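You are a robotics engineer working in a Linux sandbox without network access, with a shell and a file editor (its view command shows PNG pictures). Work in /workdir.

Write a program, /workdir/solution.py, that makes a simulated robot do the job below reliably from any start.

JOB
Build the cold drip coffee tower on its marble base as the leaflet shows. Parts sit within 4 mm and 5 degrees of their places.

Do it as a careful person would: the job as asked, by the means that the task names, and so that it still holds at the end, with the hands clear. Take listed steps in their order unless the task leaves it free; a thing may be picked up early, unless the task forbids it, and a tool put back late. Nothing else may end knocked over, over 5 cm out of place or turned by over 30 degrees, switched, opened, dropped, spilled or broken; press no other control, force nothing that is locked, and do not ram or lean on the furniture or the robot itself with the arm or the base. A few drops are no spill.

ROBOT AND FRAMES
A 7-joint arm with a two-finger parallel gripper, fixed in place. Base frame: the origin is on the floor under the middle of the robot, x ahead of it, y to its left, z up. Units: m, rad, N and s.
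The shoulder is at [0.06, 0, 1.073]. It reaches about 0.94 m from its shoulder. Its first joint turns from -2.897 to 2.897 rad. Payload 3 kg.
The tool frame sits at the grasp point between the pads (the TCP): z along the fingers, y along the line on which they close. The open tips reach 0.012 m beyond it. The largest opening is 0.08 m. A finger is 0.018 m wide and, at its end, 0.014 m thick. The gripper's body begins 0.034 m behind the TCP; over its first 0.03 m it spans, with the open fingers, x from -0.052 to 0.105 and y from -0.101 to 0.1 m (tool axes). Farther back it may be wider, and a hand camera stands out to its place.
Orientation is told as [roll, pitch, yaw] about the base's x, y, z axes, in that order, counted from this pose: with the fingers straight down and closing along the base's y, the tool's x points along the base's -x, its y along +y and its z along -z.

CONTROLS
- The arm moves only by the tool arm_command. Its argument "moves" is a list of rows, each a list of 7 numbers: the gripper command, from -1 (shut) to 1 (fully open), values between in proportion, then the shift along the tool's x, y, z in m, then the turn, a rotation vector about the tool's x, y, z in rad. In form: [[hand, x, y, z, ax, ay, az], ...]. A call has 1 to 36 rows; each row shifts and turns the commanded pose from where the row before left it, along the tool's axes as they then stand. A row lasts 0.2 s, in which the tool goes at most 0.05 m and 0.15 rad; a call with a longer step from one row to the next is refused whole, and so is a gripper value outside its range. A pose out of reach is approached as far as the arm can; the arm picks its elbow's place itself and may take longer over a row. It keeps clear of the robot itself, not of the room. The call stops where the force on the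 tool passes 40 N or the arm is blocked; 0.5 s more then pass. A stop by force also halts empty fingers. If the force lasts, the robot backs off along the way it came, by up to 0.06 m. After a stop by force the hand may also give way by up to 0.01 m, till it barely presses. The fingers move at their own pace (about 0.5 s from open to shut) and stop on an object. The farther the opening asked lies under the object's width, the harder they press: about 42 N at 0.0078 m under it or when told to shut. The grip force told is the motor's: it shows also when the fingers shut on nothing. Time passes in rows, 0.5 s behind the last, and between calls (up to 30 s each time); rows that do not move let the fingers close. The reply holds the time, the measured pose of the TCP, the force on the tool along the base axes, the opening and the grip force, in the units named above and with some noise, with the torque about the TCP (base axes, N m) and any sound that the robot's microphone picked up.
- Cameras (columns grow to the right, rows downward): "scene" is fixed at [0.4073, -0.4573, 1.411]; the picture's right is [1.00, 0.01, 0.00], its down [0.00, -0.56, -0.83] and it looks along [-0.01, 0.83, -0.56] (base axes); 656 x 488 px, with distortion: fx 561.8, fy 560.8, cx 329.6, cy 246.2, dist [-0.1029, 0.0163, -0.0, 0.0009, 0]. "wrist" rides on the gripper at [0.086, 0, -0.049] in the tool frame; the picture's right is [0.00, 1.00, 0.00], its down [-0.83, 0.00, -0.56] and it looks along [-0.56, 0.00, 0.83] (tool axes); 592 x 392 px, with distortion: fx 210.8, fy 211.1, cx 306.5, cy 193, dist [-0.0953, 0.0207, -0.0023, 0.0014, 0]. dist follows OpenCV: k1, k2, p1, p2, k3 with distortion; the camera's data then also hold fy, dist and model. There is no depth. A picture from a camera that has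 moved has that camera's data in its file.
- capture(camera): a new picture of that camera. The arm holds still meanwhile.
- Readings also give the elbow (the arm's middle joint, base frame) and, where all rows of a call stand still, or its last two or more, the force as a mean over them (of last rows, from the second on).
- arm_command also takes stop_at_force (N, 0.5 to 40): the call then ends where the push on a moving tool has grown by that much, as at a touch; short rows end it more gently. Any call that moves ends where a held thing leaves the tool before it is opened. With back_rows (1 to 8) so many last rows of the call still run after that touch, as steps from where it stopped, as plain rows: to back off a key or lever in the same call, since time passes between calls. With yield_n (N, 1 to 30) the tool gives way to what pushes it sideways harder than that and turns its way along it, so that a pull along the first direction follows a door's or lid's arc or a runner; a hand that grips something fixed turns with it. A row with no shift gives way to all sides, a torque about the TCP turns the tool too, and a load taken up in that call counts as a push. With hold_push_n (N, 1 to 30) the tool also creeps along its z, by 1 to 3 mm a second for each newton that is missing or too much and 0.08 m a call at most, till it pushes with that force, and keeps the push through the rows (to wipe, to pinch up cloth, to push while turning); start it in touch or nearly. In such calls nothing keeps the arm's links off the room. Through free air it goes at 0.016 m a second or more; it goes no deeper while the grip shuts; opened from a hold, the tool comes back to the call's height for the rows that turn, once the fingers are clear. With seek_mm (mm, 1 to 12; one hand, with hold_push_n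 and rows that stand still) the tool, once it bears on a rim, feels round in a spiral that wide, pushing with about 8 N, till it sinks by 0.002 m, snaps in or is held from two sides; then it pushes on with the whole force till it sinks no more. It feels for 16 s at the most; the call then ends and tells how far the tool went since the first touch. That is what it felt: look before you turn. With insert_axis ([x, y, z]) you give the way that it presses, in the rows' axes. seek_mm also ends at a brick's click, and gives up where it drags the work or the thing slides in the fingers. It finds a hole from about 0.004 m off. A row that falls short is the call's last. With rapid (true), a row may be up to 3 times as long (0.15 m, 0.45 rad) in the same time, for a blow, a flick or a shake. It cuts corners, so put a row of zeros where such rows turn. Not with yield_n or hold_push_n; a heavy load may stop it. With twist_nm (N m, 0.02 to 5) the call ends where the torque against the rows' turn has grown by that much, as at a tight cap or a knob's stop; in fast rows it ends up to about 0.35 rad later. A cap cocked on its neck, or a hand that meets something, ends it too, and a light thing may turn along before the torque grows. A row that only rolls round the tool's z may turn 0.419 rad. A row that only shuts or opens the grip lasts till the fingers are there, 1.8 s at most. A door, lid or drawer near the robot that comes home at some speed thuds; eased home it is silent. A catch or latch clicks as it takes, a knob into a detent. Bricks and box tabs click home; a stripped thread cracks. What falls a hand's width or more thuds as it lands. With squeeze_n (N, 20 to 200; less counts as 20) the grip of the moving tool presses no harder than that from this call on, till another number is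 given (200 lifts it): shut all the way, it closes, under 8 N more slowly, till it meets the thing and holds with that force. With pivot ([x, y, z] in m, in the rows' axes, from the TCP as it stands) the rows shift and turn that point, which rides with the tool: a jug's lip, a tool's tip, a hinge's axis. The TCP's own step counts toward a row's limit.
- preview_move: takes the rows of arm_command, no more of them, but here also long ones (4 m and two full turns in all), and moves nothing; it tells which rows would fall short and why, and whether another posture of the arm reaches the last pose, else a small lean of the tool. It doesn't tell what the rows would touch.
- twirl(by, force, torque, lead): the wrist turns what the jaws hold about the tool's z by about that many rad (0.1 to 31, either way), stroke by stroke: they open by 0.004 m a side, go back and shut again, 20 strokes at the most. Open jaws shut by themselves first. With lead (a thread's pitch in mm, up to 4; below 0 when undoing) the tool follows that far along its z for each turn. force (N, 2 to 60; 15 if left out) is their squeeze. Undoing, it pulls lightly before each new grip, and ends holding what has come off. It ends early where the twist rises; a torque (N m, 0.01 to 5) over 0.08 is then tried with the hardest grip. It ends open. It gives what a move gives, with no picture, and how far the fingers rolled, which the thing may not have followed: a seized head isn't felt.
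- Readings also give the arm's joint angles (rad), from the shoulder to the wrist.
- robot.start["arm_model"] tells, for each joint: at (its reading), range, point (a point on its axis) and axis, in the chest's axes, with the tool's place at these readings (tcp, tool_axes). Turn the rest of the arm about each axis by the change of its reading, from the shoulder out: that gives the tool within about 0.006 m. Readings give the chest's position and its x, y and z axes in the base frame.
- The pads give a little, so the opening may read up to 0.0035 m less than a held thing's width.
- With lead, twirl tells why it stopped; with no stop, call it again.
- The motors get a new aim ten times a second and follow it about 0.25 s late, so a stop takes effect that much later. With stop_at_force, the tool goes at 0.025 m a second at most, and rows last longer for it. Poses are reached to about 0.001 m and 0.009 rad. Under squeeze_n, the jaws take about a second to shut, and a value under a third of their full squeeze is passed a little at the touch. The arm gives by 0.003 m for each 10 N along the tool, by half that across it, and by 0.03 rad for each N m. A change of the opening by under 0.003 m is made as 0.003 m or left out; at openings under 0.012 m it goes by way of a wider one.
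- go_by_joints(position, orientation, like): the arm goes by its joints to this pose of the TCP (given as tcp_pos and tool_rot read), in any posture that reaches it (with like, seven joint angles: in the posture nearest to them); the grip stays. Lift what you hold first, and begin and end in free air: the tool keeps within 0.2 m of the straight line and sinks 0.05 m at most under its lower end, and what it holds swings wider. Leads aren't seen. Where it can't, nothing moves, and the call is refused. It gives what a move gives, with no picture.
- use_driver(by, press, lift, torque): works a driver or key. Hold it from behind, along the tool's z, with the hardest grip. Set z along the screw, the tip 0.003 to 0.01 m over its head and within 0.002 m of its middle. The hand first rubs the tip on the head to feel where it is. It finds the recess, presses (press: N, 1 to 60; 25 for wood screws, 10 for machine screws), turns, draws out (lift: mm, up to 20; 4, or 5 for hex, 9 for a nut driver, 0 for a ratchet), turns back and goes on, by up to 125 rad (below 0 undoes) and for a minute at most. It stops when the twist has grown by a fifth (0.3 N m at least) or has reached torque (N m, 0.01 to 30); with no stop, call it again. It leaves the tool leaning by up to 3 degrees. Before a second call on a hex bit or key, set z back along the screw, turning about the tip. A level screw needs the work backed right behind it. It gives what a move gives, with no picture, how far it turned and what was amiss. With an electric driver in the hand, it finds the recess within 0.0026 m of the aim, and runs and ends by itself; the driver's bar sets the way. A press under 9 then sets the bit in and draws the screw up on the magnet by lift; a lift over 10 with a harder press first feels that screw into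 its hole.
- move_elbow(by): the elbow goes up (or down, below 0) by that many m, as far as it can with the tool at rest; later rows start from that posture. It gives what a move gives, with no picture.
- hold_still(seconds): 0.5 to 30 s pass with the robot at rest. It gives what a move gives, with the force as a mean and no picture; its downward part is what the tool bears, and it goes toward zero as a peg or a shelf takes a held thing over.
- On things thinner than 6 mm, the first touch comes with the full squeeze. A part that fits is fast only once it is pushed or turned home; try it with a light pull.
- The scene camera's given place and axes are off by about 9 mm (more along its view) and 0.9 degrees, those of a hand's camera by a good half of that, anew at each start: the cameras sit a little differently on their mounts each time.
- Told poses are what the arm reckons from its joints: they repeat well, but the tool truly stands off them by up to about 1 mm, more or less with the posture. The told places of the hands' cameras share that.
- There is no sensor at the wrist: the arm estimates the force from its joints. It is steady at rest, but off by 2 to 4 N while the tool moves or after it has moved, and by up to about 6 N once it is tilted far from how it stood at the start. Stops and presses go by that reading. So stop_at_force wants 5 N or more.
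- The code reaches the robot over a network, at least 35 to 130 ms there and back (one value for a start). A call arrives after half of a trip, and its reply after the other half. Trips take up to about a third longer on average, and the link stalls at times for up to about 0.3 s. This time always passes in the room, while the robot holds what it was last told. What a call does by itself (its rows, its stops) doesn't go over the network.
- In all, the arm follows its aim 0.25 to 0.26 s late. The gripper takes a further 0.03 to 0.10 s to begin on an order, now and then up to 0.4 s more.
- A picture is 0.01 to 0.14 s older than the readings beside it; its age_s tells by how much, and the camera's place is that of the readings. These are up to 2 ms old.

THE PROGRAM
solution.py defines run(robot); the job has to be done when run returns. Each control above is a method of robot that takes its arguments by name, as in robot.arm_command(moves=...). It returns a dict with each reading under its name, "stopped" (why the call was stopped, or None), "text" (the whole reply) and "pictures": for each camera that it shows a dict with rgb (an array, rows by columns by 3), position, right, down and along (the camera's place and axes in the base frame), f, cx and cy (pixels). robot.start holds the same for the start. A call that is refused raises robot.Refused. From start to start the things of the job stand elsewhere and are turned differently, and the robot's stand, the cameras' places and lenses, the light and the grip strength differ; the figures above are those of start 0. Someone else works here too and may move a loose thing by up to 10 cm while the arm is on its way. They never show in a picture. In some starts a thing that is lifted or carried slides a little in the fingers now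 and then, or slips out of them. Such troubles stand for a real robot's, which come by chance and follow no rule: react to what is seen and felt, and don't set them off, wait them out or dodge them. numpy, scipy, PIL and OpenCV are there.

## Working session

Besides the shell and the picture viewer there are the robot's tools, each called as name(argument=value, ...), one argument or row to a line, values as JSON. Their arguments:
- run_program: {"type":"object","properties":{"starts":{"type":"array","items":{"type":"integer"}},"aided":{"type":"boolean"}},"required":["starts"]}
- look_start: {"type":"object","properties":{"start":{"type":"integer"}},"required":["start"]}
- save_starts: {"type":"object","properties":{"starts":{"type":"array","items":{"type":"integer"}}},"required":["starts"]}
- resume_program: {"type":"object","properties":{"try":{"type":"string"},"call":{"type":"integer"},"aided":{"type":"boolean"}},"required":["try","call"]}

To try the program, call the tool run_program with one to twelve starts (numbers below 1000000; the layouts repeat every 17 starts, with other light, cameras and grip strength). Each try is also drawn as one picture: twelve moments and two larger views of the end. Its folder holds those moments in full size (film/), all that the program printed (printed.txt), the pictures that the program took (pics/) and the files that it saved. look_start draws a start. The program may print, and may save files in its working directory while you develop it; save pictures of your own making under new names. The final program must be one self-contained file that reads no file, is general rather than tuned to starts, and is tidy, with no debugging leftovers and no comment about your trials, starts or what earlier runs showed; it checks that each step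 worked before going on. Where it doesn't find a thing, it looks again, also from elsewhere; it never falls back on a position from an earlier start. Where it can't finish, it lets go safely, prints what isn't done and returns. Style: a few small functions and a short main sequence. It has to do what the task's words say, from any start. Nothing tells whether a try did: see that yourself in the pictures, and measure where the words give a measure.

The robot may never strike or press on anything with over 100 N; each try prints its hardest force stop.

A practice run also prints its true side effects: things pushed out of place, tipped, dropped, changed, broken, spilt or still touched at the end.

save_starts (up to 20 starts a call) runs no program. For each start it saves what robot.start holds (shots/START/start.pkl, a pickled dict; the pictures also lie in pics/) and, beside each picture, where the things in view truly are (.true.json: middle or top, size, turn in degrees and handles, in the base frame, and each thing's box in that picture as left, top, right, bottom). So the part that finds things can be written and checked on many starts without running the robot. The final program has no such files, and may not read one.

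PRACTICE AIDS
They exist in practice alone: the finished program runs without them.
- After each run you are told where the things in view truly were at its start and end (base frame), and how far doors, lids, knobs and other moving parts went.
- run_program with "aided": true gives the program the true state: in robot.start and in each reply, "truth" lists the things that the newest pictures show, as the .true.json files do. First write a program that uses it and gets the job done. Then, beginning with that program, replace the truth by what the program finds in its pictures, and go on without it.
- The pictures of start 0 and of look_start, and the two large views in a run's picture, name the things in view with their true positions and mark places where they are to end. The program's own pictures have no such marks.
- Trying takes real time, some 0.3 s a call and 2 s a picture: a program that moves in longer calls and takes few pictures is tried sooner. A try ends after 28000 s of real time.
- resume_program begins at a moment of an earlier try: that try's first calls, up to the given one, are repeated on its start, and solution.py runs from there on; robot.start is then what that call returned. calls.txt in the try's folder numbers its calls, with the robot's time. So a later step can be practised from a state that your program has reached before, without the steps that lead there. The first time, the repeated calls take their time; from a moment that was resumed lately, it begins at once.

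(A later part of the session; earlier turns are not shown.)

```bash
cd /workdir; cat src/a_geometry.py
```

```text
"""Builds the cold drip coffee tower on its marble base.

The wrist camera finds each part by its colours and measures it by laying the part's
outline over the edges in the pictures. Grips and paths are chosen for clearance, and
each part is measured in the hand, set in by feel and looked at before the next one.
"""
from collections import Counter, defaultdict, namedtuple
from contextlib import suppress
from dataclasses import dataclass, replace
from functools import lru_cache
from itertools import combinations, product

import cv2
import numpy as np
from numpy.linalg import inv, norm
from scipy.ndimage import gaussian_filter1d, maximum_filter
from scipy.spatial.transform import Rotation

MM = 0.001
TABLE = 0.74
SHOULDER = np.array([0.06, 0.0, 1.073])
UP = np.array([0.0, 0.0, 1.0])


class Trouble(Exception):
    """A step did not go as planned."""


# ---------------------------------------------------------------- poses (4 x 4 matrices)

def frame(p=(0, 0, 0), R=np.eye(3)):
    T = np.eye(4)
    T[:3, :3], T[:3, 3] = R, p
    return T


def twist(d):
    return frame(d[:3], Rotation.from_rotvec(d[3:6]).as_matrix())


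def upright(p, yaw=0.0):
    return twist([*p, 0, 0, yaw])


def tool_pose(p, yaw, lean=0.0, roll=0.0):
    """Fingers down, turned by yaw; a positive lean swings the tips forward."""
    return frame(p, Rotation.from_euler("xyz", [roll, -lean, yaw]).as_matrix() * [-1, 1, -1])


def out_of(T, P):
    return P @ T[:3, :3].T + T[:3, 3]


def into(T, P):
    return (P - T[:3, 3]) @ T[:3, :3]


def unit(v):
    return v / np.maximum(norm(v, axis=-1, keepdims=True), 1e-12)


def heading(v):
    return np.arctan2(v[1], v[0])


def wrap(angle, low=-np.pi):
    return (angle - low) % (2 * np.pi) + low


def polar(radius, azimuth, z):
    return np.array([SHOULDER[0] + radius * np.cos(azimuth), SHOULDER[1] + radius * np.sin(azimuth), z])


def apart(A, B):
    """Horizontal distance between two poses."""
    return norm(A[:2, 3] - B[:2, 3])


def angle_between(A, B):
    return Rotation.from_matrix(A[:3, :3].T @ B[:3, :3]).magnitude()


def tilt(T):
    return np.arccos(np.clip(T[2, 2], -1, 1))


def lattice(low, high, step):
    axes = [np.linspace(a, b, int(np.ceil((b - a) / step)) + 1) for a, b in zip(low, high)]
    return np.stack(np.meshgrid(*axes, indexing="ij"), -1)


# ---------------------------------------------------------------- the kit (sizes in mm)

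def circle(r, z, x=0):
    """Points and tangents of a level circle."""
    a = np.linspace(0, 2 * np.pi, int(np.clip(2 * r, 24, 64)), endpoint=False)
    return np.c_[(x + r * np.cos(a)) * MM, r * np.sin(a) * MM, z * MM + 0 * a, -np.sin(a), np.cos(a), 0 * a]


def lines(x, y, z):
    """Points and tangents of a level rectangle with these half sizes."""
    sides = [[a, s * y, z, 1e3, 0, 0] for s in (-1, 1) for a in np.arange(3 - x, x, 6)]
    ends = [[s * x, b, z, 0, 1e3, 0] for s in (-1, 1) for b in np.arange(3 - y, y, 6)]
    return np.array(sides + ends) * MM


def patch(inner, outer, z, x=0, y=0):
    """Points at height z whose distance from a rectangle (or a point) lies in this band."""
    P = lattice((-x - outer, -y - outer, z), (x + outer, y + outer, z), 2 + x / 20).reshape(-1, 3)
    distance = norm(np.maximum(abs(P[:, :2]) - (x, y), 0), axis=1)
    return P[(distance >= inner) & (distance <= outer)] * MM


def strip(left, right, front, back):
    """Points on the table within these bounds, and their mirror images."""
    P = lattice((left, front, 0), (right, back, 0), 3).reshape(-1, 3) * MM
    return np.r_[P, P * [-1, 1, 1]]


@dataclass(eq=False)
class Shape:
    name: str
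    height: float
    blocks: np.ndarray              # footprint, as rounded rectangles: half x, half y, radius
    edges: np.ndarray               # creases that show in pictures: points and tangents
    paint: list                     # what it looks like from above: colour, weight, points
    profile: np.ndarray = None      # (radius, height) from foot to top, for turned parts
    opaque: bool = True
    bore: float = 0.0

    def gap(self, Q):
        """Distance of points (in the shape's frame) from the footprint, negative inside."""
        d = abs(Q[..., None, :2]) - self.blocks[:, :2]
        return (norm(np.maximum(d, 0), axis=-1) + np.minimum(d.max(-1), 0) - self.blocks[:, 2]).min(-1)

    def radius(self, z):
        return np.interp(z, self.profile[:, 1], self.profile[:, 0])

    def contains(self, Q):
        r, z = norm(Q[..., :2], axis=-1), Q[..., 2]
        gap = self.gap(Q) if self.profile is None else r - self.radius(z)
        return (gap < -0.3 * MM) & (r >= self.bore) & (z > 0.2 * MM) & (z < self.height - 0.2 * MM)

    def outline(self, eye):
        """The creases and, as seen from eye, the silhouette."""
        if self.profile is None:
            return self.edges
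        z = np.arange(1.3 * MM, self.height, 2 * MM)
        r = self.radius(z)
        slope = (self.radius(z + 0.1 * MM) - r) / (0.1 * MM)
        cosine = (r - slope * (z - eye[2])) / max(norm(eye[:2]), 1e-6)
        z, r, slope, cosine = (np.tile(v[abs(cosine) < 0.97], 2) for v in (z, r, slope, cosine))
        a = heading(eye) + np.arccos(cosine) * np.repeat([1, -1], len(z) // 2)
        c, s = np.cos(a), np.sin(a)
        return np.r_[self.edges, np.c_[r * c, r * s, z, unit(np.c_[slope * c, slope * s, np.ones(len(z))])]]


def turned(name, profile, circles, paint, opaque=True):
    profile = np.array(profile) * MM
    return Shape(name, profile[-1, 1], np.array([[0, 0, profile[:, 0].max()]]),
                 np.vstack([circle(*c) for c in circles]), paint, profile, opaque)


def flat(name, height, blocks, edges, paint, **more):
    return Shape(name, height * MM, np.array(blocks) * MM, np.vstack(edges), paint, **more)


def shelf_edges(z):
    ring, sides, ends = circle(43, z), lines(85, 17, z), np.r_[circle(17, z, 85), circle(17, z, -85)]
    return np.r_[circle(27.8, z), ring[abs(ring[:, 1]) > 19 * MM], ends[abs(ends[:, 0]) > 85 * MM],
                 sides[(abs(sides[:, 0]) > 42 * MM) & (sides[:, 3] > 0)]]


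BASE = flat("base", 30, [(110, 60, 0)],
            [lines(110, 60, 30), circle(40.5, 36), circle(45, 36), circle(6.05, 30, 85), circle(6.05, 30, -85)],
            [("pale", 1, patch(0, 5, 30, 100, 50)), ("pale", -1, patch(12, 25, 30, 110, 60)),
             ("pale", -0.3, patch(41, 45, 36))])
SHELF = flat("shelf", 12, [(0, 0, 43), (85, 0, 17)],
             [shelf_edges(12), shelf_edges(0), circle(6.1, 12, 85), circle(6.1, 12, -85)],
             [("dark", 0.5, patch(30, 41, 10)), ("dark", 1, patch(0, 12, 10, 85)),
              ("dark", -0.5, patch(0, 20, 6)), ("dark", -0.5, patch(26, 32, 6, 85))], bore=27.8 * MM)
RACK = flat("rack", 28, [(100, 50, 0)], [lines(100, 50, 28)], [])
PLATE = flat("card's foot", 2, [(210, 92, 0)], [lines(210, 92, 2)],
             [("pale", 0.3, strip(0, 200, -85, -30)), ("wood", -1, strip(0, 208, -90, -60)),
              ("wood", 0.5, strip(0, 208, -116, -96)), ("wood", 0.4, strip(214, 230, -90, -30)),
              ("wood", -0.4, strip(190, 206, -90, -30))])
BOARD = flat("card", 297, [(210, 4, 0)], [[e for e in lines(210, 297, 0)[:, [0, 2, 1, 3, 5, 4]] if e[2] > 0]], [])
PROPS = flat("card's props", 218, [(128, 30, 0)], [np.zeros((0, 6))], [], opaque=False)
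OVERHANG = flat("card's top edge", 260, [(210, 4, 0)], [np.zeros((0, 6))], [], opaque=False)
CARAFE = turned("carafe", [(37, 0), (38.8, 3), (38.8, 46), (27.3, 64), (28, 65), (28, 77), (27, 77), (27, 82)],
                [(27.5, 64.9), (27.6, 76.8), (38.6, 1.4), (29.1, 81.9)],
                [("black", 1, patch(26.5, 29, 71)), ("black", -1, patch(36, 44, 71)), ("pale", 0.3, patch(0, 24, 30))],
                opaque=False)
POST = turned("post", [(4.8, 0), (5.5, 2), (5.5, 26), (12.7, 26), (12.7, 136)],
              [(12.1, 135.6), (6.7, 135.7), (12.6, 26.3), (5, 0)],
              [("dark", 0.6, patch(0, 11, 136)), ("dark", 0.4, patch(0, 9, 80)), ("dark", -0.6, patch(17, 24, 136))])
CUP = turned("cup", [(26.5, 0), (26.5, 34), (32.6, 34), (32.6, 39), (27, 39), (27, 72)],
             [(27, 38.7), (32.5, 38.8), (32.6, 34.1), (27, 72), (24.8, 72), (26.7, 1.9)],
             [("brass", 1, patch(27, 32, 37)), ("pale", 0.5, patch(0, 20, 37))], opaque=False)
FILTER = turned("filter", [(22.3, 0), (22.3, 4.5), (2.4, 4.5), (2.4, 39), (6.8, 45), (6.8, 55), (6.2, 57)],
                [(22.6, 4.8), (6.5, 56.5)],
                [("pale", 1, patch(0, 20, 4)), ("pale", -1, patch(26, 33, 4))])
DISH = turned("dish", [(23, 0), (23, 6), (28, 6), (28, 18)], [(28, 18), (24.8, 18), (27.9, 6.8)],
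              [("pale", 1, patch(0, 26, 14)), ("pale", -1, patch(34, 41, 14))])
FINIAL = turned("finial", [(5.1, 0), (5.7, 2), (5.7, 26), (12.9, 26), (13, 29.5), (7, 31), (10.8, 37),
                           (10.8, 46), (10, 49), (4.8, 52)],
                [(5.1, 0), (12.8, 25.7), (12.9, 29.5), (9.8, 35.2), (10.4, 48)],
                [("brass", 1, patch(0, 9, 42)), ("brass", 0.3, patch(0, 10, 28)), ("brass", -1, patch(18, 26, 35))])
BOWL = turned("bowl", [(26.8, 0), (26.8, 22), (46, 36), (46, 85)],
              [(45.9, 85), (43.9, 85), (44.9, 34.8), (6.2, 25.8), (9.9, 25.8)],
              [("pale", 1, patch(16, 40, 45)), ("pale", -0.7, patch(0, 8, 20)), ("pale", -0.4, patch(52, 60, 70))],
              opaque=False)
NEEDLE = turned("needle", [(2.5, 0), (3.9, 12), (3.9, 51.5), (7.7, 57), (7.7, 70), (7, 71)], [(7.4, 70.5), (7.55, 56.2)],
                [("red", 1, patch(0, 6, 63)), ("red", -1, patch(14, 22, 63))])
LID = turned("lid", [(42, 0), (42, 7), (47.7, 7), (47.7, 13), (11, 14), (11, 29), (9, 32)],
             [(47.6, 7.6), (47.6, 12.8), (10.2, 30.2)],
             [("dark", 1, patch(18, 45, 13)), ("dark", -1, patch(54, 62, 8)), ("brass", 0.3, patch(0, 9, 26))])
KIT = [BASE, SHELF, SHELF, LID, POST, POST, POST, POST, NEEDLE, CARAFE, CUP, FINIAL, FINIAL, DISH, FILTER, BOWL]
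# The tilts (rad) at which a part comes to rest if it falls over.
TILTS = {CARAFE: [0.93, 1.25, 1.57], POST: [1.57], CUP: [1.39, 1.75], FILTER: [1.87], FINIAL: [1.7], BOWL: [1.08], NEEDLE: [1.49]}

# How each part is gripped (mm): height of the fingertips, their distance from its axis,
# the width there, the opening to come with, the opening to let go with; the most lean (rad).
Grip = namedtuple("Grip", "tips offset width opening release lean")
GRIPS = {CARAFE: Grip(65, 0, 56, 76, 70, 0.45), POST: Grip(111, 0, 26, 37, 37, 0.6),
         SHELF: Grip(1.5, 35.2, 15, 32, 28, 0.3), CUP: Grip(49, 0, 54, 72, 68, 0.45),
         FILTER: Grip(49, 0, 13.5, 30, 16, 0.15), DISH: Grip(7.5, 0, 56, 72, 68, 0.45),
         FINIAL: Grip(34, 0, 21, 38, 36, 0.6), BOWL: Grip(62, 43.2, 4, 26, 22, 0.45),
         NEEDLE: Grip(55, 0, 16, 32, 26, 0.3), LID: Grip(16.5, 0, 22, 40, 40, 0.45)}

# The leaflet's steps, numbered from 1 (0 is the base): the steps a part rests on, the place
# of its foot on them (mm), how deep it goes in, and the step whose hole it must find as well.
Step = namedtuple("Step", "shape on x z depth below", defaults=[[]])
STEPS = [Step(CARAFE, [0], 0, 30, 6), Step(POST, [0], 85, 4, 26), Step(POST, [0], -85, 4, 26),
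         Step(SHELF, [2, 3], 0, 136, 0), Step(CUP, [4], 0, -22, 34), Step(FILTER, [5], 0, 4, 68),
         Step(DISH, [5], 0, 65.5, 6), Step(POST, [4], 85, -14, 26, [2]), Step(POST, [4], -85, -14, 26, [3]),
         Step(SHELF, [8, 9], 0, 136, 0), Step(FINIAL, [10], 85, -14, 26, [8]), Step(FINIAL, [10], -85, -14, 26, [9]),
         Step(BOWL, [10], 0, -10, 22), Step(NEEDLE, [13], 0, 4, 22), Step(LID, [13], 0, 78, 7)]


@dataclass(eq=False)
class Part:
    shape: Shape
    T: np.ndarray               # pose of the middle of its foot; in the tool frame while it is held
    held: bool = False

    def pose(self, tool):
        return tool @ self.T if self.held else self.T

    @property
    def middle(self):
        return self.T[:3, 3] + self.T[:3, 2] * self.shape.height / 2

    @property
    def fallen(self):
        return self.T[2, 2] < 0.7

    @property
    def top(self):
        return self.T[2, 3] + self.shape.height * max(self.T[2, 2], 0) + self.shape.blocks[0, 2] * self.fallen

    def distance(self, P):
        """Of points from the part, negative inside. Unless it has fallen, it counts as solid down to the table."""
        Q = into(self.T, P)
        gap, above = self.shape.gap(Q), Q[..., 2] - self.shape.height
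        if self.fallen:
            gap, above = norm(Q[..., :2], axis=-1) - self.shape.radius(Q[..., 2]), np.maximum(above, -Q[..., 2])
        return np.hypot(np.maximum(gap, 0), np.maximum(above, 0)) + np.minimum(np.maximum(gap, above), 0)

    def gap(self, P):
        """The same, seen from above."""
        return self.distance(P * [1, 1, 0] + UP * self.middle[2])


def resting(shape, place, yaw, tip):
    """The pose of a round part on the table, with its middle over the place and tipped toward yaw."""
    T = upright([*place[:2], TABLE], yaw) @ twist([0, 0, 0, 0, tip, 0])
    lift = (shape.profile @ [np.sin(tip), -np.cos(tip)]).max()
    return frame(UP * lift - T[:3, 2] * [1, 1, 0] * shape.height / 2) @ T


def hand_boxes(opening):
    """Corner pairs, in the tool frame, of the fingers (first six), the body and the camera."""
    w = opening / 2 / MM
    finger = np.array([[(-9, w, -4), (9, w + 14.5, 12)], [(-10, w + 3, -17), (10, w + 23, -4)],
                       [(-11, w + 8, -34), (11, w + 30, -17)]])
    body = [[(-21, -101, -60), (21, 101, -34)], [(-26, -103, -114), (26, 103, -60)],
            [(-33, -98, -156), (33, 98, -114)], [(-45, -32, -160), (45, 32, -110)],
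            [(-53, -17, -84), (-21, 17, -45)], [(26, -8, -102), (80, 8, -68)], [(76, -15, -87), (109, 15, -48)]]
    return np.r_[finger, np.sort(finger * [1, -1, 1], axis=1), body] * MM


def seat(step, tower):
    """Where the step's part belongs, given the parts already in the tower."""
    feet = [out_of(tower[i].T, np.array([step.x, 0, step.z]) * MM) for i in step.on]
    return upright(np.mean(feet, 0), heading(feet[0] - feet[-1]))
```

```bash
cd /workdir; cat src/b_vision.py
```

```text
# ---------------------------------------------------------------- seeing

def sample(image, uv):
    return cv2.remap(image, uv.astype(np.float32), None, cv2.INTER_LINEAR)


class View:
    """A wrist picture and the tool's pose and opening when it was taken."""

    def __init__(self, picture, tool, opening, mount):
        self.lens, self.tool = {k: picture[k] for k in ("f", "fy", "cx", "cy", "dist")}, tool
        self.mount = mount      # shared by all views, so that calibrating it corrects them all
        self.rgb = cv2.GaussianBlur(picture["rgb"].astype(np.float32), (0, 0), 0.5)
        self.gx, self.gy = (cv2.Scharr(self.rgb, -1, *d) / 32 for d in ((1, 0), (0, 1)))
        self.open = np.zeros(self.rgb.shape[:2], np.float32)
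        self.open[3:int(picture["cy"] + 0.78 * picture["fy"]), 3:-3] = 1
        for low, high in hand_boxes(opening)[:6]:
            corners = self.project(out_of(tool, np.array(list(product(*zip(low - MM, high + MM))))))
            cv2.fillConvexPoly(self.open, cv2.convexHull(np.rint(corners).astype(np.int32)), 0)

    @property
    def camera(self):
        return self.tool @ self.mount

    def project(self, P):
        Q = into(self.camera, P)
        x, y = (np.clip(Q[..., i] / np.maximum(Q[..., 2], 1e-4), -2.5, 2.5) for i in (0, 1))
        k1, k2, p1, p2, k3 = self.lens["dist"]
        r = x * x + y * y
        scale = 1 + r * (k1 + r * (k2 + r * k3))
        u = x * scale + 2 * p1 * x * y + p2 * (r + 2 * x * x)
        v = y * scale + 2 * p2 * x * y + p1 * (r + 2 * y * y)
        return np.stack([self.lens["f"] * u + self.lens["cx"], self.lens["fy"] * v + self.lens["cy"]], -1)

    def shows(self, uv):
        return sample(self.open, uv.reshape(len(uv), -1, 2)).reshape(uv.shape[:-1]) > 0.99

    def pixels(self, P):
        uv = self.project(P)
        return sample(self.rgb, uv)[self.shows(uv)]

    def colours(self, wood):
        """How far each pixel has each of the kit's colours, judged against the table's."""
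        red, light, blue = np.moveaxis(np.log((self.rgb + 10) / (wood + 10)), -1, 0)
        red, blue = red - light, blue - light

        def ramp(value, none, full):
            return np.clip((value - none) / (full - none), 0, 1)
        brass = ramp(blue, -0.12, -0.45) * ramp(red, 0.22, 0.14) * ramp(light, -0.9, -0.6)
        return {"pale": ramp(red, -0.05, -0.12) * ramp(blue, 0.04, 0.13) * ramp(light, -1.3, -0.9),
                "dark": ramp(light, -0.15, -0.4) * ramp(red, -0.08, -0.02) * ramp(red, 0.6, 0.4) * (1 - brass),
                "black": ramp(light, -0.4, -1.0) * ramp(red, 0.12, 0.04),
                "wood": ramp(abs(red), 0.1, 0.06) * ramp(abs(blue), 0.16, 0.1) * ramp(light, -0.5, -0.3),
                "red": ramp(red, 0.4, 0.7), "brass": brass}


def hidden(P, view, scene):
    """Which points lie behind an opaque part, as the camera sees them."""
    ray = view.camera[:3, 3] - P
    along = np.minimum(np.geomspace(1.5 * MM, 0.3, 36) / norm(ray, axis=1, keepdims=True), 1)
    Q = P[:, None] + ray[:, None] * along[..., None]
    low, high = Q.min((0, 1)), Q.max((0, 1))
    behind = np.zeros(len(P), bool)
    for part in scene:
        T = part.pose(view.tool)
        size = part.shape.blocks.sum(1).max() + part.shape.height * np.sin(tilt(T))
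        if part.shape.opaque and norm((T[:3, 3] - np.clip(T[:3, 3], low, high))[:2]) < size:
            behind |= part.shape.contains(into(T, Q)).any(1)
    return behind


def scan(part, pivot, view, scene, offsets):
    """Edge strength across the part's visible outline, and the outline's shift (px) per
    unit of twist of the part about the pivot and of the camera."""
    T, camera = part.pose(view.tool), view.camera
    outline = part.shape.outline(into(T, camera[:3, 3]))
    P, tangent = out_of(T, outline[:, :3]), outline[:, 3:] @ T[:3, :3].T
    uv = view.project(P)
    seen = view.shows(uv)
    if seen.any():
        seen[seen] = ~hidden(P[seen], view, {part, *scene})
    if not seen.any():
        return np.zeros((0, len(offsets))), np.zeros((0, 12))
    P, tangent, uv = P[seen], tangent[seen], uv[seen]
    slope = np.stack([view.project(P + d) - uv for d in np.eye(3) * 1e-5], -1) / 1e-5
    along = unit(np.einsum("nij,nj->ni", slope, tangent))
    across = along[:, ::-1] * [1, -1]
    at = uv[:, None] + offsets[:, None] * across[:, None]
    gx, gy = (cv2.remap(g, at.astype(np.float32), None, cv2.INTER_CUBIC) for g in (view.gx, view.gy))
    edge, skew = (norm(gx * d[:, :1, None] + gy * d[:, 1:, None], axis=2) for d in (across, along))
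    pull = np.einsum("ni,nij->nj", across, slope)
    by_part, by_camera = (np.c_[pull @ F[:3, :3], np.cross(P - F[:3, 3], pull) @ F[:3, :3]] for F in (pivot, camera))
    return np.sqrt(np.maximum(edge ** 2 - 2 * skew ** 2, 0)) * view.shows(at), np.c_[by_part, -by_camera]


def scan_all(group, views, scene, span):
    """A group of parts moves as one: about the TCP if it is held, else about its first part's middle."""
    offsets = np.arange(-2 * span, 2 * span + 1) / 2
    scans = [scan(part, view.tool if part.held else frame(group[0].middle), view, scene, offsets)
             for part in group for view in views]
    return offsets, *map(np.vstack, zip(*scans))


def nudge(group, d):
    pivot = np.eye(4) if group[0].held else frame(group[0].middle)
    for part in group:
        part.T = pivot @ twist(d) @ inv(pivot) @ part.T


def saturate(edge):
    return edge ** 2 / (edge ** 2 + 36)


def nearest_edges(offsets, edge, width):
    """For each outline point the offset and strength of the best edge within about width."""
    left, mid, right = edge[:, :-2], edge[:, 1:-1], edge[:, 2:]
    peak = (mid > left) & (mid >= right)
    place = offsets[1:-1] + peak * 0.25 * (right - left) / np.maximum(2 * mid - left - right, 1e-6)
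    strength = peak * saturate(mid) * np.sqrt(mid / (mid.max(1, keepdims=True) + 1e-6))
    best = np.arange(len(edge)), (strength * np.exp(-0.5 * (place / width) ** 2)).argmax(1)
    return place[best], strength[best]


def snap(group, views, scene, sigma):
    """Moves the group, by a few sigma at most, to where its outline meets the most edges."""
    J = scan_all(group, views, scene, 1)[2][:, :6]
    if len(J) < 12:
        return
    span = int(np.clip(3 * norm(J * sigma, axis=1).max(), 4, 45))
    _, edge, J = scan_all(group, views, scene, span)
    noise = np.r_[np.zeros((1, 6)), np.random.default_rng(0).uniform(-2.5, 2.5, (900, 6))] * sigma
    best = np.zeros(6)
    for scale in (1, 0.3, 0.1):
        blurred = gaussian_filter1d(saturate(edge), 1 + scale * span / 8, axis=1)
        trial = best + scale * noise
        column = np.clip(np.rint(2 * (trial @ J[:, :6].T + span)).astype(int), 0, 4 * span)
        merit = blurred[np.arange(len(J)), column].mean(1) - 0.003 * norm(trial / (sigma + 1e-9), axis=1) ** 2
        best = trial[merit.argmax()]
    nudge(group, best)


def refine(group, views, scene, sigma, camera_sigma=(0,) * 6, widths=(1.5, 1, 0.7)):
    """Least-squares fit of the outline to the edges; sigma says how far each of the six
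    freedoms may stray. Returns the share of the outline that then lies on edges."""
    sigma, total = np.r_[sigma, camera_sigma], np.zeros(12)
    for width in widths:
        offsets, edge, J = scan_all(group, views, scene, int(2 * width + 1.7))
        if len(J) < 12:
            return np.nan
        miss, strength = nearest_edges(offsets, edge, width)
        J, step = J * sigma, np.zeros(12)
        for _ in range(5):
            near = 1 / (1 + ((miss - J @ step) / (0.6 * width)) ** 2)
            weighted = J.T * strength * near * min(1, 60 * len(views) / len(J))
            step = np.linalg.solve(weighted @ J + np.eye(12), weighted @ miss - total)
        total += step
        nudge(group, (step * sigma)[:6])
        views[0].mount[:] = views[0].mount @ twist((step * sigma)[6:])
    return np.mean(strength * near)


def leeway(shift, lift, tip=0.0, turn=0.0):
    return np.array([shift * MM, shift * MM, lift * MM, tip, tip, turn])


def measure(group, views, scene, sigma):
    snap(group, views, scene, sigma)
    return refine(group, views, scene, sigma)


def refit(part, poses, views, scene, sigma):
    """Fits the part from each of these poses, and keeps the first fit unless another is clearly better."""
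    trials = [replace(part, T=T) for T in poses]
    supports = np.nan_to_num([refine([trial], views, scene, sigma, widths=(2.5, 1.5, 1, 0.7)) for trial in trials])
    best = np.argmax(supports - 0.04 * (np.arange(len(trials)) > 0))
    part.T = trials[best].T
    return supports[best]


def swivels(part):
    """The part's pose and, unless it is round, some that are turned about its axis."""
    angles = sorted(np.arange(-10, 11) * 0.02, key=abs) if part.shape.profile is None else [0]
    return [part.T @ upright((0, 0, 0), angle) for angle in angles]


def support_in(view, group, scene):
    """The share of the group's outline that lies on edges in one view; nan if it is out of sight."""
    return refine(group, [view], scene, np.zeros(6), widths=[0.7])


def evidence(group, views, scene):
    """Measures the group in the nearest views. Returns its support, which two of them must share."""
    views = sorted(views, key=lambda view: apart(view.camera, group[0].T))[:5]
    overall = measure(group, views, scene, leeway(4, 1, 0, 0.1 if group[0].fallen else 0.04))
    singles = np.nan_to_num([support_in(view, group, scene) for view in views])
    return min(np.nan_to_num(overall), np.sort(singles)[-2])


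class Map:
    """The views' colours, projected onto level planes over the table."""
    STEP = 3 * MM

    def __init__(self, views, centre, size, table):
        self.views, self.layers = views, {}
        reach = self.STEP * np.arange(-int(size / self.STEP), int(size / self.STEP) + 1)
        self.cells = np.stack(np.meshgrid(centre[0] + reach, centre[1] + reach, 0, indexing="ij"), -1)[:, :, 0]
        wood = np.median(np.vstack([view.pixels(table) for view in views]), 0)
        self.colours = [view.colours(wood) for view in views]

    def layer(self, colour, z):
        if z not in self.layers:
            P = self.cells + UP * (TABLE + z)
            sums, count = dict.fromkeys(self.colours[0], 0), 0.2
            for view, colours in zip(self.views, self.colours):
                uv, ray = view.project(P), view.camera[:3, 3] - P
                weight = view.shows(uv) * (ray[..., 2] / norm(ray, axis=-1)) ** 3
                sums, count = {c: sums[c] + weight * sample(colours[c], uv) for c in sums}, count + weight
            self.layers[z] = {c: (sums[c] / count).astype(np.float32) for c in sums}
        return self.layers[z][colour]

    def likeness(self, shape, yaw):
        total = 0
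        for colour, weight, points in shape.paint:
            cell = np.rint(out_of(upright((0, 0, 0), yaw), points)[:, :2] / self.STEP).astype(int)
            half = abs(cell).max()
            kernel = np.zeros((2 * half + 1, 2 * half + 1), np.float32)
            np.add.at(kernel, tuple((cell + half).T), weight / len(cell))
            total = total + cv2.filter2D(self.layer(colour, round(points[:, 2].mean() / 0.006) * 0.006), -1, kernel)
        return total / sum(max(weight, 0) for _, weight, _ in shape.paint)

    def guesses(self, shape, count, yaws=np.arange(0, np.pi, 0.07)):
        """The places whose colours are most like the shape's, each with its likeness."""
        yaws = yaws if shape.profile is None else [0.0]
        maps = np.array([self.likeness(shape, yaw) for yaw in yaws])
        on_table = np.clip(cv2.blur(self.layer("wood", 0), (61, 61)) / 0.25, 0, 1) if shape in KIT else 1
        best = maps.max(0) * on_table
        peak = (best == maximum_filter(best, int(shape.blocks[0, 1:].sum() / self.STEP) + 5)) & (best > 0.12)
        cells = sorted(zip(*np.nonzero(peak)), key=lambda cell: -best[cell])[:count]
        return [(best[c], Part(shape, upright(self.cells[c] + UP * TABLE, yaws[maps[:, c[0], c[1]].argmax()])))
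                for c in cells]

    def fallen_guesses(self, shape, tip):
        """Likewise for the shape lying at this tilt: its colour must fill its lengthwise section and end there."""
        T, colour = frame(-UP * TABLE) @ resting(shape, (0, 0), 0, tip), shape.paint[0][0] if shape.opaque else "pale"
        paint = []
        for z in np.array_split(np.arange(MM, shape.height, 2 * MM)[:, None], 4):
            inside, beside = shape.radius(z) * np.linspace(-0.8, 0.8, 9), shape.radius(z) + [5 * MM, 9 * MM]
            paint += [(colour, weight, out_of(T, np.dstack([0 * y, y, z + 0 * y]).reshape(-1, 3)))
                      for weight, y in ((1, inside), (-1, np.c_[beside, -beside]))]
        section = replace(shape, profile=None, paint=paint)
        return [(likeness, Part(shape, resting(shape, spot.T[:3, 3], yaw, tip)))
                for yaw in np.arange(24) * np.pi / 12 for likeness, spot in self.guesses(section, 20, [yaw])]

    def bare(self, P):
        """Whether the table top was seen at these places."""
        return sample(self.layer("wood", 0), (P - self.cells[0, 0])[..., 1::-1] / self.STEP) > 0.2


def find(chart, wanted, known, fallen):
    """Looks for the wanted shapes on the chart, apart from the known parts; if asked, also for fallen ones."""
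    def vacant(part, others):
        return all(other.gap(part.middle) > part.shape.blocks[0, 2] / 2 for other in others)

    found = []
    for shape in dict.fromkeys(wanted):
        lying = [guess for tip in TILTS.get(shape, []) * fallen for guess in chart.fallen_guesses(shape, tip)]
        lying = sorted((guess for guess in lying if vacant(guess[1], known)), key=lambda guess: -guess[0])
        for likeness, part in chart.guesses(shape, 3 * KIT.count(shape) + 3) + lying[:60]:
            least = max(0.2, 0.11 / likeness) if part.fallen else 0.25
            if vacant(part, known) and (support := evidence([part], chart.views, known)) > least:
                found.append((support * likeness, part))
    parts, wanted = [], list(wanted)
    for _, part in sorted(found, key=lambda item: -item[0]):
        if part.shape in wanted and vacant(part, parts):
            wanted.remove(part.shape)
            parts.append(part)
    return parts


def rack_under(posts):
    """The rack, from its row of posts; its y axis points away from the robot."""
    feet = np.array([post.T[:3, 3] for post in posts])
    middle = feet.mean(0)
    back = np.cross(UP, np.linalg.svd((feet - middle) * [1, 1, 0])[2][0])
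    back *= np.sign(back @ (middle - SHOULDER))
    return Part(RACK, upright([*(middle - 27 * MM * back)[:2], TABLE], heading(back) - np.pi / 2))


def card(T):
    """A leaflet's stand: a board that leans back over its foot plate, on two props."""
    return [Part(PLATE, T), Part(BOARD, T @ twist([0, -0.092, 0.002, -0.52, 0, 0])),
            Part(PROPS, T @ twist([0, 0.054, -0.008, 0.28, 0, 0])), Part(OVERHANG, T @ frame([0, 0.051, 0]))]


def find_cards(chart, rack, parts):
    """The leaflets' stands behind the rack, each facing the way that fits the pictures."""
    found = []
    for _, plate in chart.guesses(PLATE, 8, heading(rack.T[:, 0]) + np.arange(-0.2, 0.2, 0.015)):
        measure([plate], chart.views, parts, leeway(8, 1, turn=0.02))
        for way in (card(plate.T), card(plate.T @ upright((0, 0, 0), np.pi))):
            support = refine(way[1:2], chart.views, parts, leeway(2, 2), widths=(4, 3, 2, 1, 0.7))
            if support > 0.3:
                found.append((support, way))
    cards = []
    for support, way in sorted(found, key=lambda item: -item[0]):
        if all(apart(way[0].T, other.T) > 0.3 for other in cards):
            cards += way
            D.log("card", support, np.r_[way[0].T[:2, 3] * 1000, np.degrees(heading(way[0].T[:, 0]))])  #D
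    return cards


def bare_spots(chart, parts):
    """Places between the parts where there is nothing on the table, and those that the parts will leave."""
    spots = np.array([[*(a.T + b.T)[:2, 3] / 2, TABLE] for a, b in combinations(parts, 2)])
    return np.r_[spots[chart.bare(spots[:, None] + patch(0, 20, 0)).all(1)], [[*p.T[:2, 3], TABLE] for p in parts]]
```

```bash
cd /workdir; cat src/c_planning.py src/d_arm.py
```

```text
# ---------------------------------------------------------------- planning

# From each joint to the next, and on to the TCP; the joints turn about z and y by turns.
LINKS = np.array([[0, 0, 0], [0, 0, 0], [0.0825, 0, 0.316], [-0.0825, 0, 0.384], [0, 0, 0], [-0.088, 0, 0], [0, 0, 0.207]])
UPPER_ARM, FOREARM, STRETCH = norm(LINKS[2]), norm(LINKS[3]), 0.706
# The joints are kept off their stops, and the wrist off the straight pose in which it locks.
LIMITS = np.array([[-2.7, 2.7], [-1.6, 1.6], [-1, 1], [0.7, 2.97], [-2.6, 2.6], [0.2, 3.0], [-3.5, 1.9]])


def tool_at(angles):
    T = frame(SHOULDER)
    for i, (angle, link) in enumerate(zip(angles, LINKS)):
        T = T @ twist(angle * np.eye(6)[5 - i % 2]) @ frame(link)
    return T


def arm_joints(T):
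    """Elbow, wrist, flange and the forearm's axis for this tool pose, with the elbow up."""
    axis = T[:3, 2]
    wrist = flange = T[:3, 3] - LINKS[6, 2] * axis
    for _ in range(5):
        x, y, z = wrist - SHOULDER
        d, slope = norm([x, y, z]), np.arctan2(z, np.hypot(x, y))
        rise, fall = (np.arccos(min((a * a + d * d - b * b) / (2 * a * d), 1))
                      for a, b in ((UPPER_ARM, FOREARM), (FOREARM, UPPER_ARM)))
        upper, fore = (np.array([x, y, np.hypot(x, y) * np.tan(a)]) * np.cos(a) / np.hypot(x, y)
                       for a in (slope + rise, slope - fall + np.arctan(LINKS[3, 0] / LINKS[3, 2])))
        across = fore - axis * (axis @ fore)
        wrist = flange + LINKS[5, 0] * across / norm(across)
    return SHOULDER + UPPER_ARM * upper, wrist, flange, fore


def posture(T):
    """The joint angles for this tool pose, with the elbow up."""
    elbow, wrist, _, fore = arm_joints(T)
    swing = heading(wrist - SHOULDER)
    upper, lower = (np.arctan2(v[0] * np.cos(swing) + v[1] * np.sin(swing), v[2]) for v in (elbow - SHOULDER, fore))
    upper, lower = upper - np.arctan(LINKS[2, 0] / LINKS[2, 2]), wrap(lower, 0)
    roll, bend, spin = (Rotation.from_euler("ZY", [swing, lower]).inv() * Rotation.from_matrix(T[:3, :3])).as_euler("ZYZ")
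    return np.array([swing, upper, 0, lower - upper, roll, bend, wrap(spin, LIMITS[6].mean() - np.pi)])


def orientation(T):
    return Rotation.from_matrix(T[:3, :3] * [-1, 1, -1]).as_euler("xyz")


def coordinates(T):
    """Radius, azimuth, height, yaw from the azimuth and lean of a tool pose."""
    (_, pitch, yaw), azimuth = orientation(T), heading(T[:3, 3] - SHOULDER)
    return np.array([norm((T[:3, 3] - SHOULDER)[:2]), azimuth, T[2, 3], wrap(yaw - azimuth, -2.35), -pitch])


def from_coordinates(radius, azimuth, z, turn, lean):
    return tool_pose(polar(radius, azimuth, z), azimuth + turn, lean)


def reachable(T):
    angles = posture(T)
    within = (LIMITS[:, 0] < angles) & (angles < LIMITS[:, 1])
    return within.all() and norm(tool_at(angles)[:3, 3] - T[:3, 3]) < 5 * MM and T[2, 2] < -0.55


def raised(T, height):
    """The pose lifted by this much, and drawn in as far as the arm's reach demands."""
    T = frame(UP * height) @ T
    arm = arm_joints(T)[1] - SHOULDER
    excess = norm(arm[:2]) - np.sqrt(max(STRETCH ** 2 - arm[2] ** 2, 0.04))
    return frame(-unit(arm * [1, 1, 0]) * max(excess, 0)) @ T


@lru_cache
def hand_points(opening):
    """Points on the skin of the hand; the fourth column is 1 on the fingers."""
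    points = []
    for i, (low, high) in enumerate(hand_boxes(opening)):
        P = lattice(low, high, 9 * MM if high[2] > -50 * MM else 15 * MM).reshape(-1, 3)
        P = P[((P == high) | (P == low) & [True, True, False]).any(1)]
        points.append(np.c_[P, np.full(len(P), i < 6)])
    return np.vstack(points)


def arm_spheres(T):
    elbow, wrist, flange, _ = arm_joints(T)
    left, back = np.cross(unit(flange - wrist), T[:3, 2]), unit(elbow - wrist)
    links = [(elbow, wrist, 0.062, 14), (wrist, flange, 0.06, 4), (flange, T[:3, 3] - 0.14 * T[:3, 2], 0.05, 4),
             (wrist + 0.08 * left, wrist + 0.07 * left + 0.14 * back, 0.056, 6)]
    return np.vstack([np.c_[np.linspace(a, b, n), np.full(n, r)] for a, b, r, n in links])


def clearance(T, opening, scene, load=None, touched=()):
    """Least distance of the hand, the arm and its load from the table and the scene.
    The fingers and the load may come close to the table and to what is to be touched."""
    hand, spheres = hand_points(opening), arm_spheres(T)
    P = np.r_[spheres[:, :3], out_of(T, hand[:, :3])]
    if load is not None:
        ring = load.shape.edges[::2, :3] * [1, 1, 0]
        P = np.vstack([P] + [out_of(T @ load.T, ring + UP * z) for z in np.linspace(0, load.shape.height, 3)])
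    radius, close = np.zeros(len(P)), np.ones(len(P), bool)
    radius[:len(spheres)] = spheres[:, 3]
    close[:len(spheres) + len(hand)] = np.r_[np.zeros(len(spheres)), hand[:, 3]]
    room = min(0.04, (P[:, 2] - radius - TABLE)[~close].min())
    for part in scene:
        bound = part.shape.blocks.sum(1).max() + part.shape.height * np.sin(tilt(part.T)) + room + radius
        near = (P[:, 2] - radius < part.top + room + 0.01) & (abs(P[:, 0] - part.T[0, 3]) < bound)
        near &= (abs(P[:, 1] - part.T[1, 3]) < bound) & ~(close & (part in touched))
        if near.any():
            room = min(room, (part.distance(P[near]) - radius[near]).min())
    return room


def column_clearance(T, opening, scene, load, touched, enough):
    """Clearance at a working pose and on the way up from it."""
    if not all(map(reachable, (T, frame(UP * 0.04) @ T, raised(T, max(1.1 - T[2, 3], 0.04))))):
        return -1.0
    room = clearance(T, opening, scene, None, touched)
    for height in (0.04, 0.08, 0.12, 0.17, 0.23, 0.3):
        above = raised(T, height)
        if room > enough and (height == 0.04 or apart(above, T) > MM):
            room = min(room, clearance(above, opening, [p for p in scene if p not in touched], load))
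    return room


def best_pose(poses, room_at):
    """Of (awkwardness, pose) pairs the one that best trades comfort against clearance,
    with its clearance. room_at(pose, enough) may stop early once it falls under enough."""
    ample, worth = 14 * MM, 4 / (14 * MM)
    best, best_room, best_merit = None, -1.0, -np.inf
    for awkward, pose in sorted(poses, key=lambda item: item[0]):
        enough = max((best_merit + awkward) / worth, 0)
        if enough >= ample:
            break
        room = room_at(pose, enough)
        if room > enough:
            best, best_room, best_merit = pose, room, min(room, ample) * worth - awkward
    return best, best_room


def awkwardness(T):
    return 0.12 * coordinates(T)[3] ** 2 + 1.5 * (np.pi - tilt(T))


def fingertips(T, opening=0.0):
    """The height of the fingers' lowest corner."""
    return T[2, 3] - abs(T[2, :3]) @ [9 * MM, opening / 2 + 14.5 * MM, 12 * MM]


def standing_grips(part, rack):
    """Grips all round the part; some are square to the rack, as the narrow gaps are."""
    grip, square = GRIPS[part.shape], heading((part if part.shape is SHELF else rack).T[:, 0])
    for turn, lean, aside in product(np.radians(np.arange(0, 360, 10)), np.arange(-4, 5) * 0.15, {grip.offset, -grip.offset}):
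        if abs(lean) <= grip.lean + 0.01 and (part.shape is not SHELF or abs(np.cos(turn)) > 0.7):
            height = (grip.tips + 12 * np.cos(lean) + 9 * abs(np.sin(lean))) * MM
            yield tool_pose(part.T[:3, 3] + UP * height, square + turn, lean) @ frame([0, aside * MM, 0])


def fallen_grips(part):
    """Grips across the part's axis, from about straight above to slanting from its top end."""
    grip = GRIPS[part.shape]
    places = [(grip.tips * MM + part.shape.height) / 2] + [0.09, 0.06] * (part.shape is POST)
    for z, roll, lean, flip, aside in product(places, (0, -0.25, 0.25), np.arange(tilt(part.T) + 0.3, 0, -0.1),
                                              (0, np.pi), {grip.offset, -grip.offset}):
        T = part.T @ tool_pose(UP * z, roll, lean) @ upright([0, aside * MM, -4 * MM], flip)
        lift = max(TABLE + 1.5 * MM - fingertips(T, grip.opening * MM), 2 * MM)
        if lift * -T[2, 2] < 4.5 * MM:      # else the pads would hold it by their very tips
            yield frame(UP * lift) @ T


def standoff(part, grip):
    """Where the open fingers are clear of the part, before and after this grip."""
    if part.fallen:
        return grip @ frame(-0.04 * UP)
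    return frame(UP * (part.top + 0.013 - fingertips(grip))) @ grip


def beneath(shape, T, scene):
    """The parts that one of this shape stands on or in at T."""
    return [p for p in scene if p.shape in KIT and p.gap(T[:3, 3]) < 0
            or shape is SHELF and p.shape is POST and apart(p.T, T) < 0.09 and p.top < T[2, 3] + 5 * MM]


def plan_placing(load, goal, scene, enough=0.0):
    """The tool pose that puts the held part at the goal, and its clearance."""
    turns = range(0, 360, 360 if Part(load.shape, goal).fallen else 180 if load.shape is SHELF else 15)
    poses = [upright(goal[:3, 3], np.radians(turn)) @ frame(R=goal[:3, :3]) @ inv(load.T) for turn in turns]
    touched, opening = beneath(load.shape, goal, scene), GRIPS[load.shape].release * MM
    return best_pose([(awkwardness(T), T) for T in poses],
                     lambda T, least: column_clearance(T, opening, scene, load, touched, max(least, enough)))


def plan_grip(part, goal, scene, tried=()):
    """A tool pose that grips the part and can also put it at the goal, and its clearance.
    Poses like those that were tried before come last."""
    others, rack = [p for p in scene if p is not part], next(p for p in scene if p.shape is RACK)
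    grips, touched = fallen_grips(part) if part.fallen else standing_grips(part, rack), [part]
    if not part.fallen:
        touched += beneath(part.shape, part.T, others) + [rack] * (part.shape in (POST, NEEDLE, FINIAL))

    def room_at(T, enough):
        load, opening = Part(part.shape, inv(T) @ part.T, held=True), GRIPS[part.shape].opening * MM
        room = min(column_clearance(pose, opening, others + [part], load, touched, enough)
                   for pose in [T] + [standoff(part, T)] * int(part.fallen))
        return room if room <= enough else min(room, plan_placing(load, goal, others, enough)[1])

    def cost(T):
        return awkwardness(T) + 2 * sum(apart(T, old) < 0.01 and angle_between(T, old) < 0.5 for old in tried)
    return best_pose([(cost(T), T) for T in grips], room_at)


def plan_move(part, goals, scene, tried=()):
    """Grip, clearance and goal for that one of the goals to which the part is best taken."""
    return max(((*plan_grip(part, goal, scene, tried), goal) for goal in goals),
               key=lambda plan: plan[1], default=(None, -1.0, None))


def choose(shape, goal, loose, rest, tried=()):
    """Grip, clearance and part for that one of the loose parts of this shape which is best got at.
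    One that sits askew on the goal has to be taken first."""
    parts = [part for part in loose if part.shape is shape]
    plans = [(*plan_grip(part, goal, loose + rest, tried), part)
             for part in [p for p in parts if apart(p.T, goal) < 0.02] or parts]
    return max(plans, key=lambda plan: plan[1], default=(None, -1.0, None))


def rehearse(steps, tower, loose, fixed):
    """Goes through the steps in thought. Returns the clearance that each loose part will have."""
    rooms = {}
    for step in steps:
        goal = seat(step, tower)
        _, room, part = choose(step.shape, goal, [p for p in loose if p not in rooms], tower + fixed)
        if part:
            rooms[part] = room
        tower = tower + [Part(step.shape, goal)]
    return rooms


def roomiest(spots, scene, shape):
    """A few poses on these spots, well apart, where the shape stands farthest from all else."""
    poses = []
    for _ in range(5):
        gaps = np.min([part.gap(spots) for part in scene + [Part(shape, T) for T in poses]], 0)
        if len(spots) and gaps.max() > shape.blocks.sum(1).max() + 0.015:
            poses.append(upright(spots[gaps.argmax()]))
    return poses


def vantage(T, scene):
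    """The pose, raised as far as it takes to keep well clear of the scene."""
    T = raised(T, 0)
    while clearance(T, 0.0, scene) < 0.03:
        T = raised(T, 0.02)
    return T


def shaft(T, level):
    """Poses from T up to this level, as straight up as the arm's reach allows."""
    height = level - T[2, 3]
    return [T] + [raised(T, h) for h in np.linspace(0, height, int(height / 0.045) + 2)[1:] if h > MM]


def sweep(start, goal, step):
    """Evenly spaced postures from one tool pose to another, at most step apart in any joint."""
    a, b = posture(start), posture(goal)
    return np.linspace(a, b, int(abs(b - a).max() / step) + 2)


def crossing(start, goal, opening, scene, load):
    """The lowest level at which the arm can swing from above start to above goal."""
    for level in np.arange(max(start[2, 3], goal[2, 3], 0.92 + (norm(load.T[:3, 3]) if load else 0)), 1.36, 0.025):
        postures = sweep(shaft(start, level)[-1], shaft(goal, level)[-1], 0.05)
        if all(clearance(tool_at(angles), opening, scene, load) > 0.025 for angles in postures):
            return level
    raise Trouble("there is no clear way for the arm")


# ---------------------------------------------------------------- moving

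SQUEEZE, TOUCH = 45, 8      # N


class Arm:
    """Moves the tool to poses in the base frame and takes wrist pictures."""

    def __init__(self, robot):
        self.robot, self.hand = robot, 1.0
        self.load = None            # the held part
        self.read(robot.start)
        self.aim = self.pose        # the commanded pose
        self.trim = np.zeros(3)     # what has to be added to it to make up for friction
        picture = robot.start["pictures"]["wrist"]
        axes = Rotation.from_matrix(np.c_[picture["right"], picture["down"], picture["along"]])
        self.mount = inv(self.pose) @ frame(picture["position"], axes.as_matrix())

    def read(self, reply):
        """Takes in a reply and checks the hold. Returns whether the call ran to its end."""
        (roll, pitch, yaw), stopped = reply["tool_rot"], reply.get("stopped") or ""
        self.pose, self.opening = tool_pose(reply["tcp_pos"], yaw, -pitch, roll), reply["gripper_width"]
        self.force = np.array(reply["contact_force"])  #D
        if stopped:
            D.log("touch" if "as much as was asked" in stopped else stopped[:90], self.force, self.pose[:3, 3])  #D
            self.aim = self.pose
        if self.load and (self.opening < MM or "left the tool" in stopped):
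            name, self.load, self.aim = self.load.shape.name, None, self.pose
            raise Trouble(f"the {name} has slipped out of the fingers")
        return not stopped

    def move(self, poses, rest=0, **options):
        """Follows the poses, then rests for some rows. Returns whether nothing stopped it."""
        rows = []
        for pose in poses:
            step, self.aim = inv(self.aim) @ pose, pose
            turn = Rotation.from_matrix(step[:3, :3]).as_rotvec()
            count = int(max(norm(step[:3, 3]) / 0.049, norm(turn) / 0.148)) + 1
            shifts = Rotation.from_rotvec(-np.outer(range(count), turn) / count).apply(step[:3, 3])
            rows += [[*shift / count, *turn / count] for shift in shifts]
        rows = [[self.hand, *map(float, row)] for row in rows + [[0] * 6] * rest]
        return all(self.read(self.robot.arm_command(moves=rows[first:first + 36], squeeze_n=SQUEEZE, **options))
                   for first in range(0, len(rows), 36))

    def go(self, poses, **options):
        """Moves through free air and makes sure of arriving."""
        for _ in range(4):
            free = self.move(poses, rest=2, **options)
            shift, turn = norm((poses[-1] - self.pose)[:3, 3]), angle_between(poses[-1], self.pose)
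            if free and shift < 2 * MM and turn < 0.02:
                return
            D.log("miss", shift * 1000, turn, coordinates(poses[-1]), coordinates(self.pose))  #D
            self.aim, poses = self.pose, poses[-1:]
            if not free or shift > 0.02:
                break
        raise Trouble("the arm did not get where it was sent")

    def swing(self, goal):
        """Goes to the goal by the joints, which also keeps the elbow up."""
        for angles in sweep(self.pose, goal, 1.2)[1:]:
            pose = tool_at(angles)
            reply = self.robot.go_by_joints(position=pose[:3, 3].tolist(), orientation=orientation(pose).tolist(),
                                            like=angles.tolist())
            if not self.read(reply):
                raise Trouble("the arm was stopped on its way")
            self.aim = pose

    def settle(self, pose, tip):
        """Brings tip, a point in the tool frame, exactly where the pose has it. The joints
        stick on tiny corrections, so the same short approach is repeated with a new trim.
        Returns whether nothing was in the way."""
        aside = frame(2 * MM * (UP + unit(np.cross(UP, pose[:3, 3] - SHOULDER))))
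        self.trim = np.zeros(3)
        for attempt in range(6):
            if not self.move([aside @ frame(self.trim) @ pose, frame(self.trim) @ pose], stop_at_force=TOUCH):
                return False
            miss = out_of(self.pose, tip) - out_of(pose, tip)
            D.step(self, pose, tip)  #D
            if norm(miss[:2]) < (0.25 + 0.05 * attempt) * MM:
                break
            self.trim -= 0.8 * np.clip(miss, -1.5 * MM, 1.5 * MM)
        self.trim[2] = self.aim[2, 3] - self.pose[2, 3]
        return True

    def lower(self, poses):
        """Steps down through the poses. Returns whether nothing was in the way."""
        for pose in poses:
            free = self.move([frame(self.trim) @ pose], stop_at_force=TOUCH)
            D.step(self, pose, None)  #D
            if not free or self.pose[2, 3] - pose[2, 3] > 1.8 * MM:
                return False
        return True

    def rise(self, height):
        self.move([frame(UP * height) @ self.aim], stop_at_force=2 * TOUCH)

    def grip(self, opening):
        self.hand = float(np.clip(opening / 0.04 - 1, -1, 1))
        self.move([], rest=3)

    def look(self):
        picture = self.robot.capture(camera="wrist")["pictures"]["wrist"]
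        return View(picture, self.pose, self.opening, self.mount)
```

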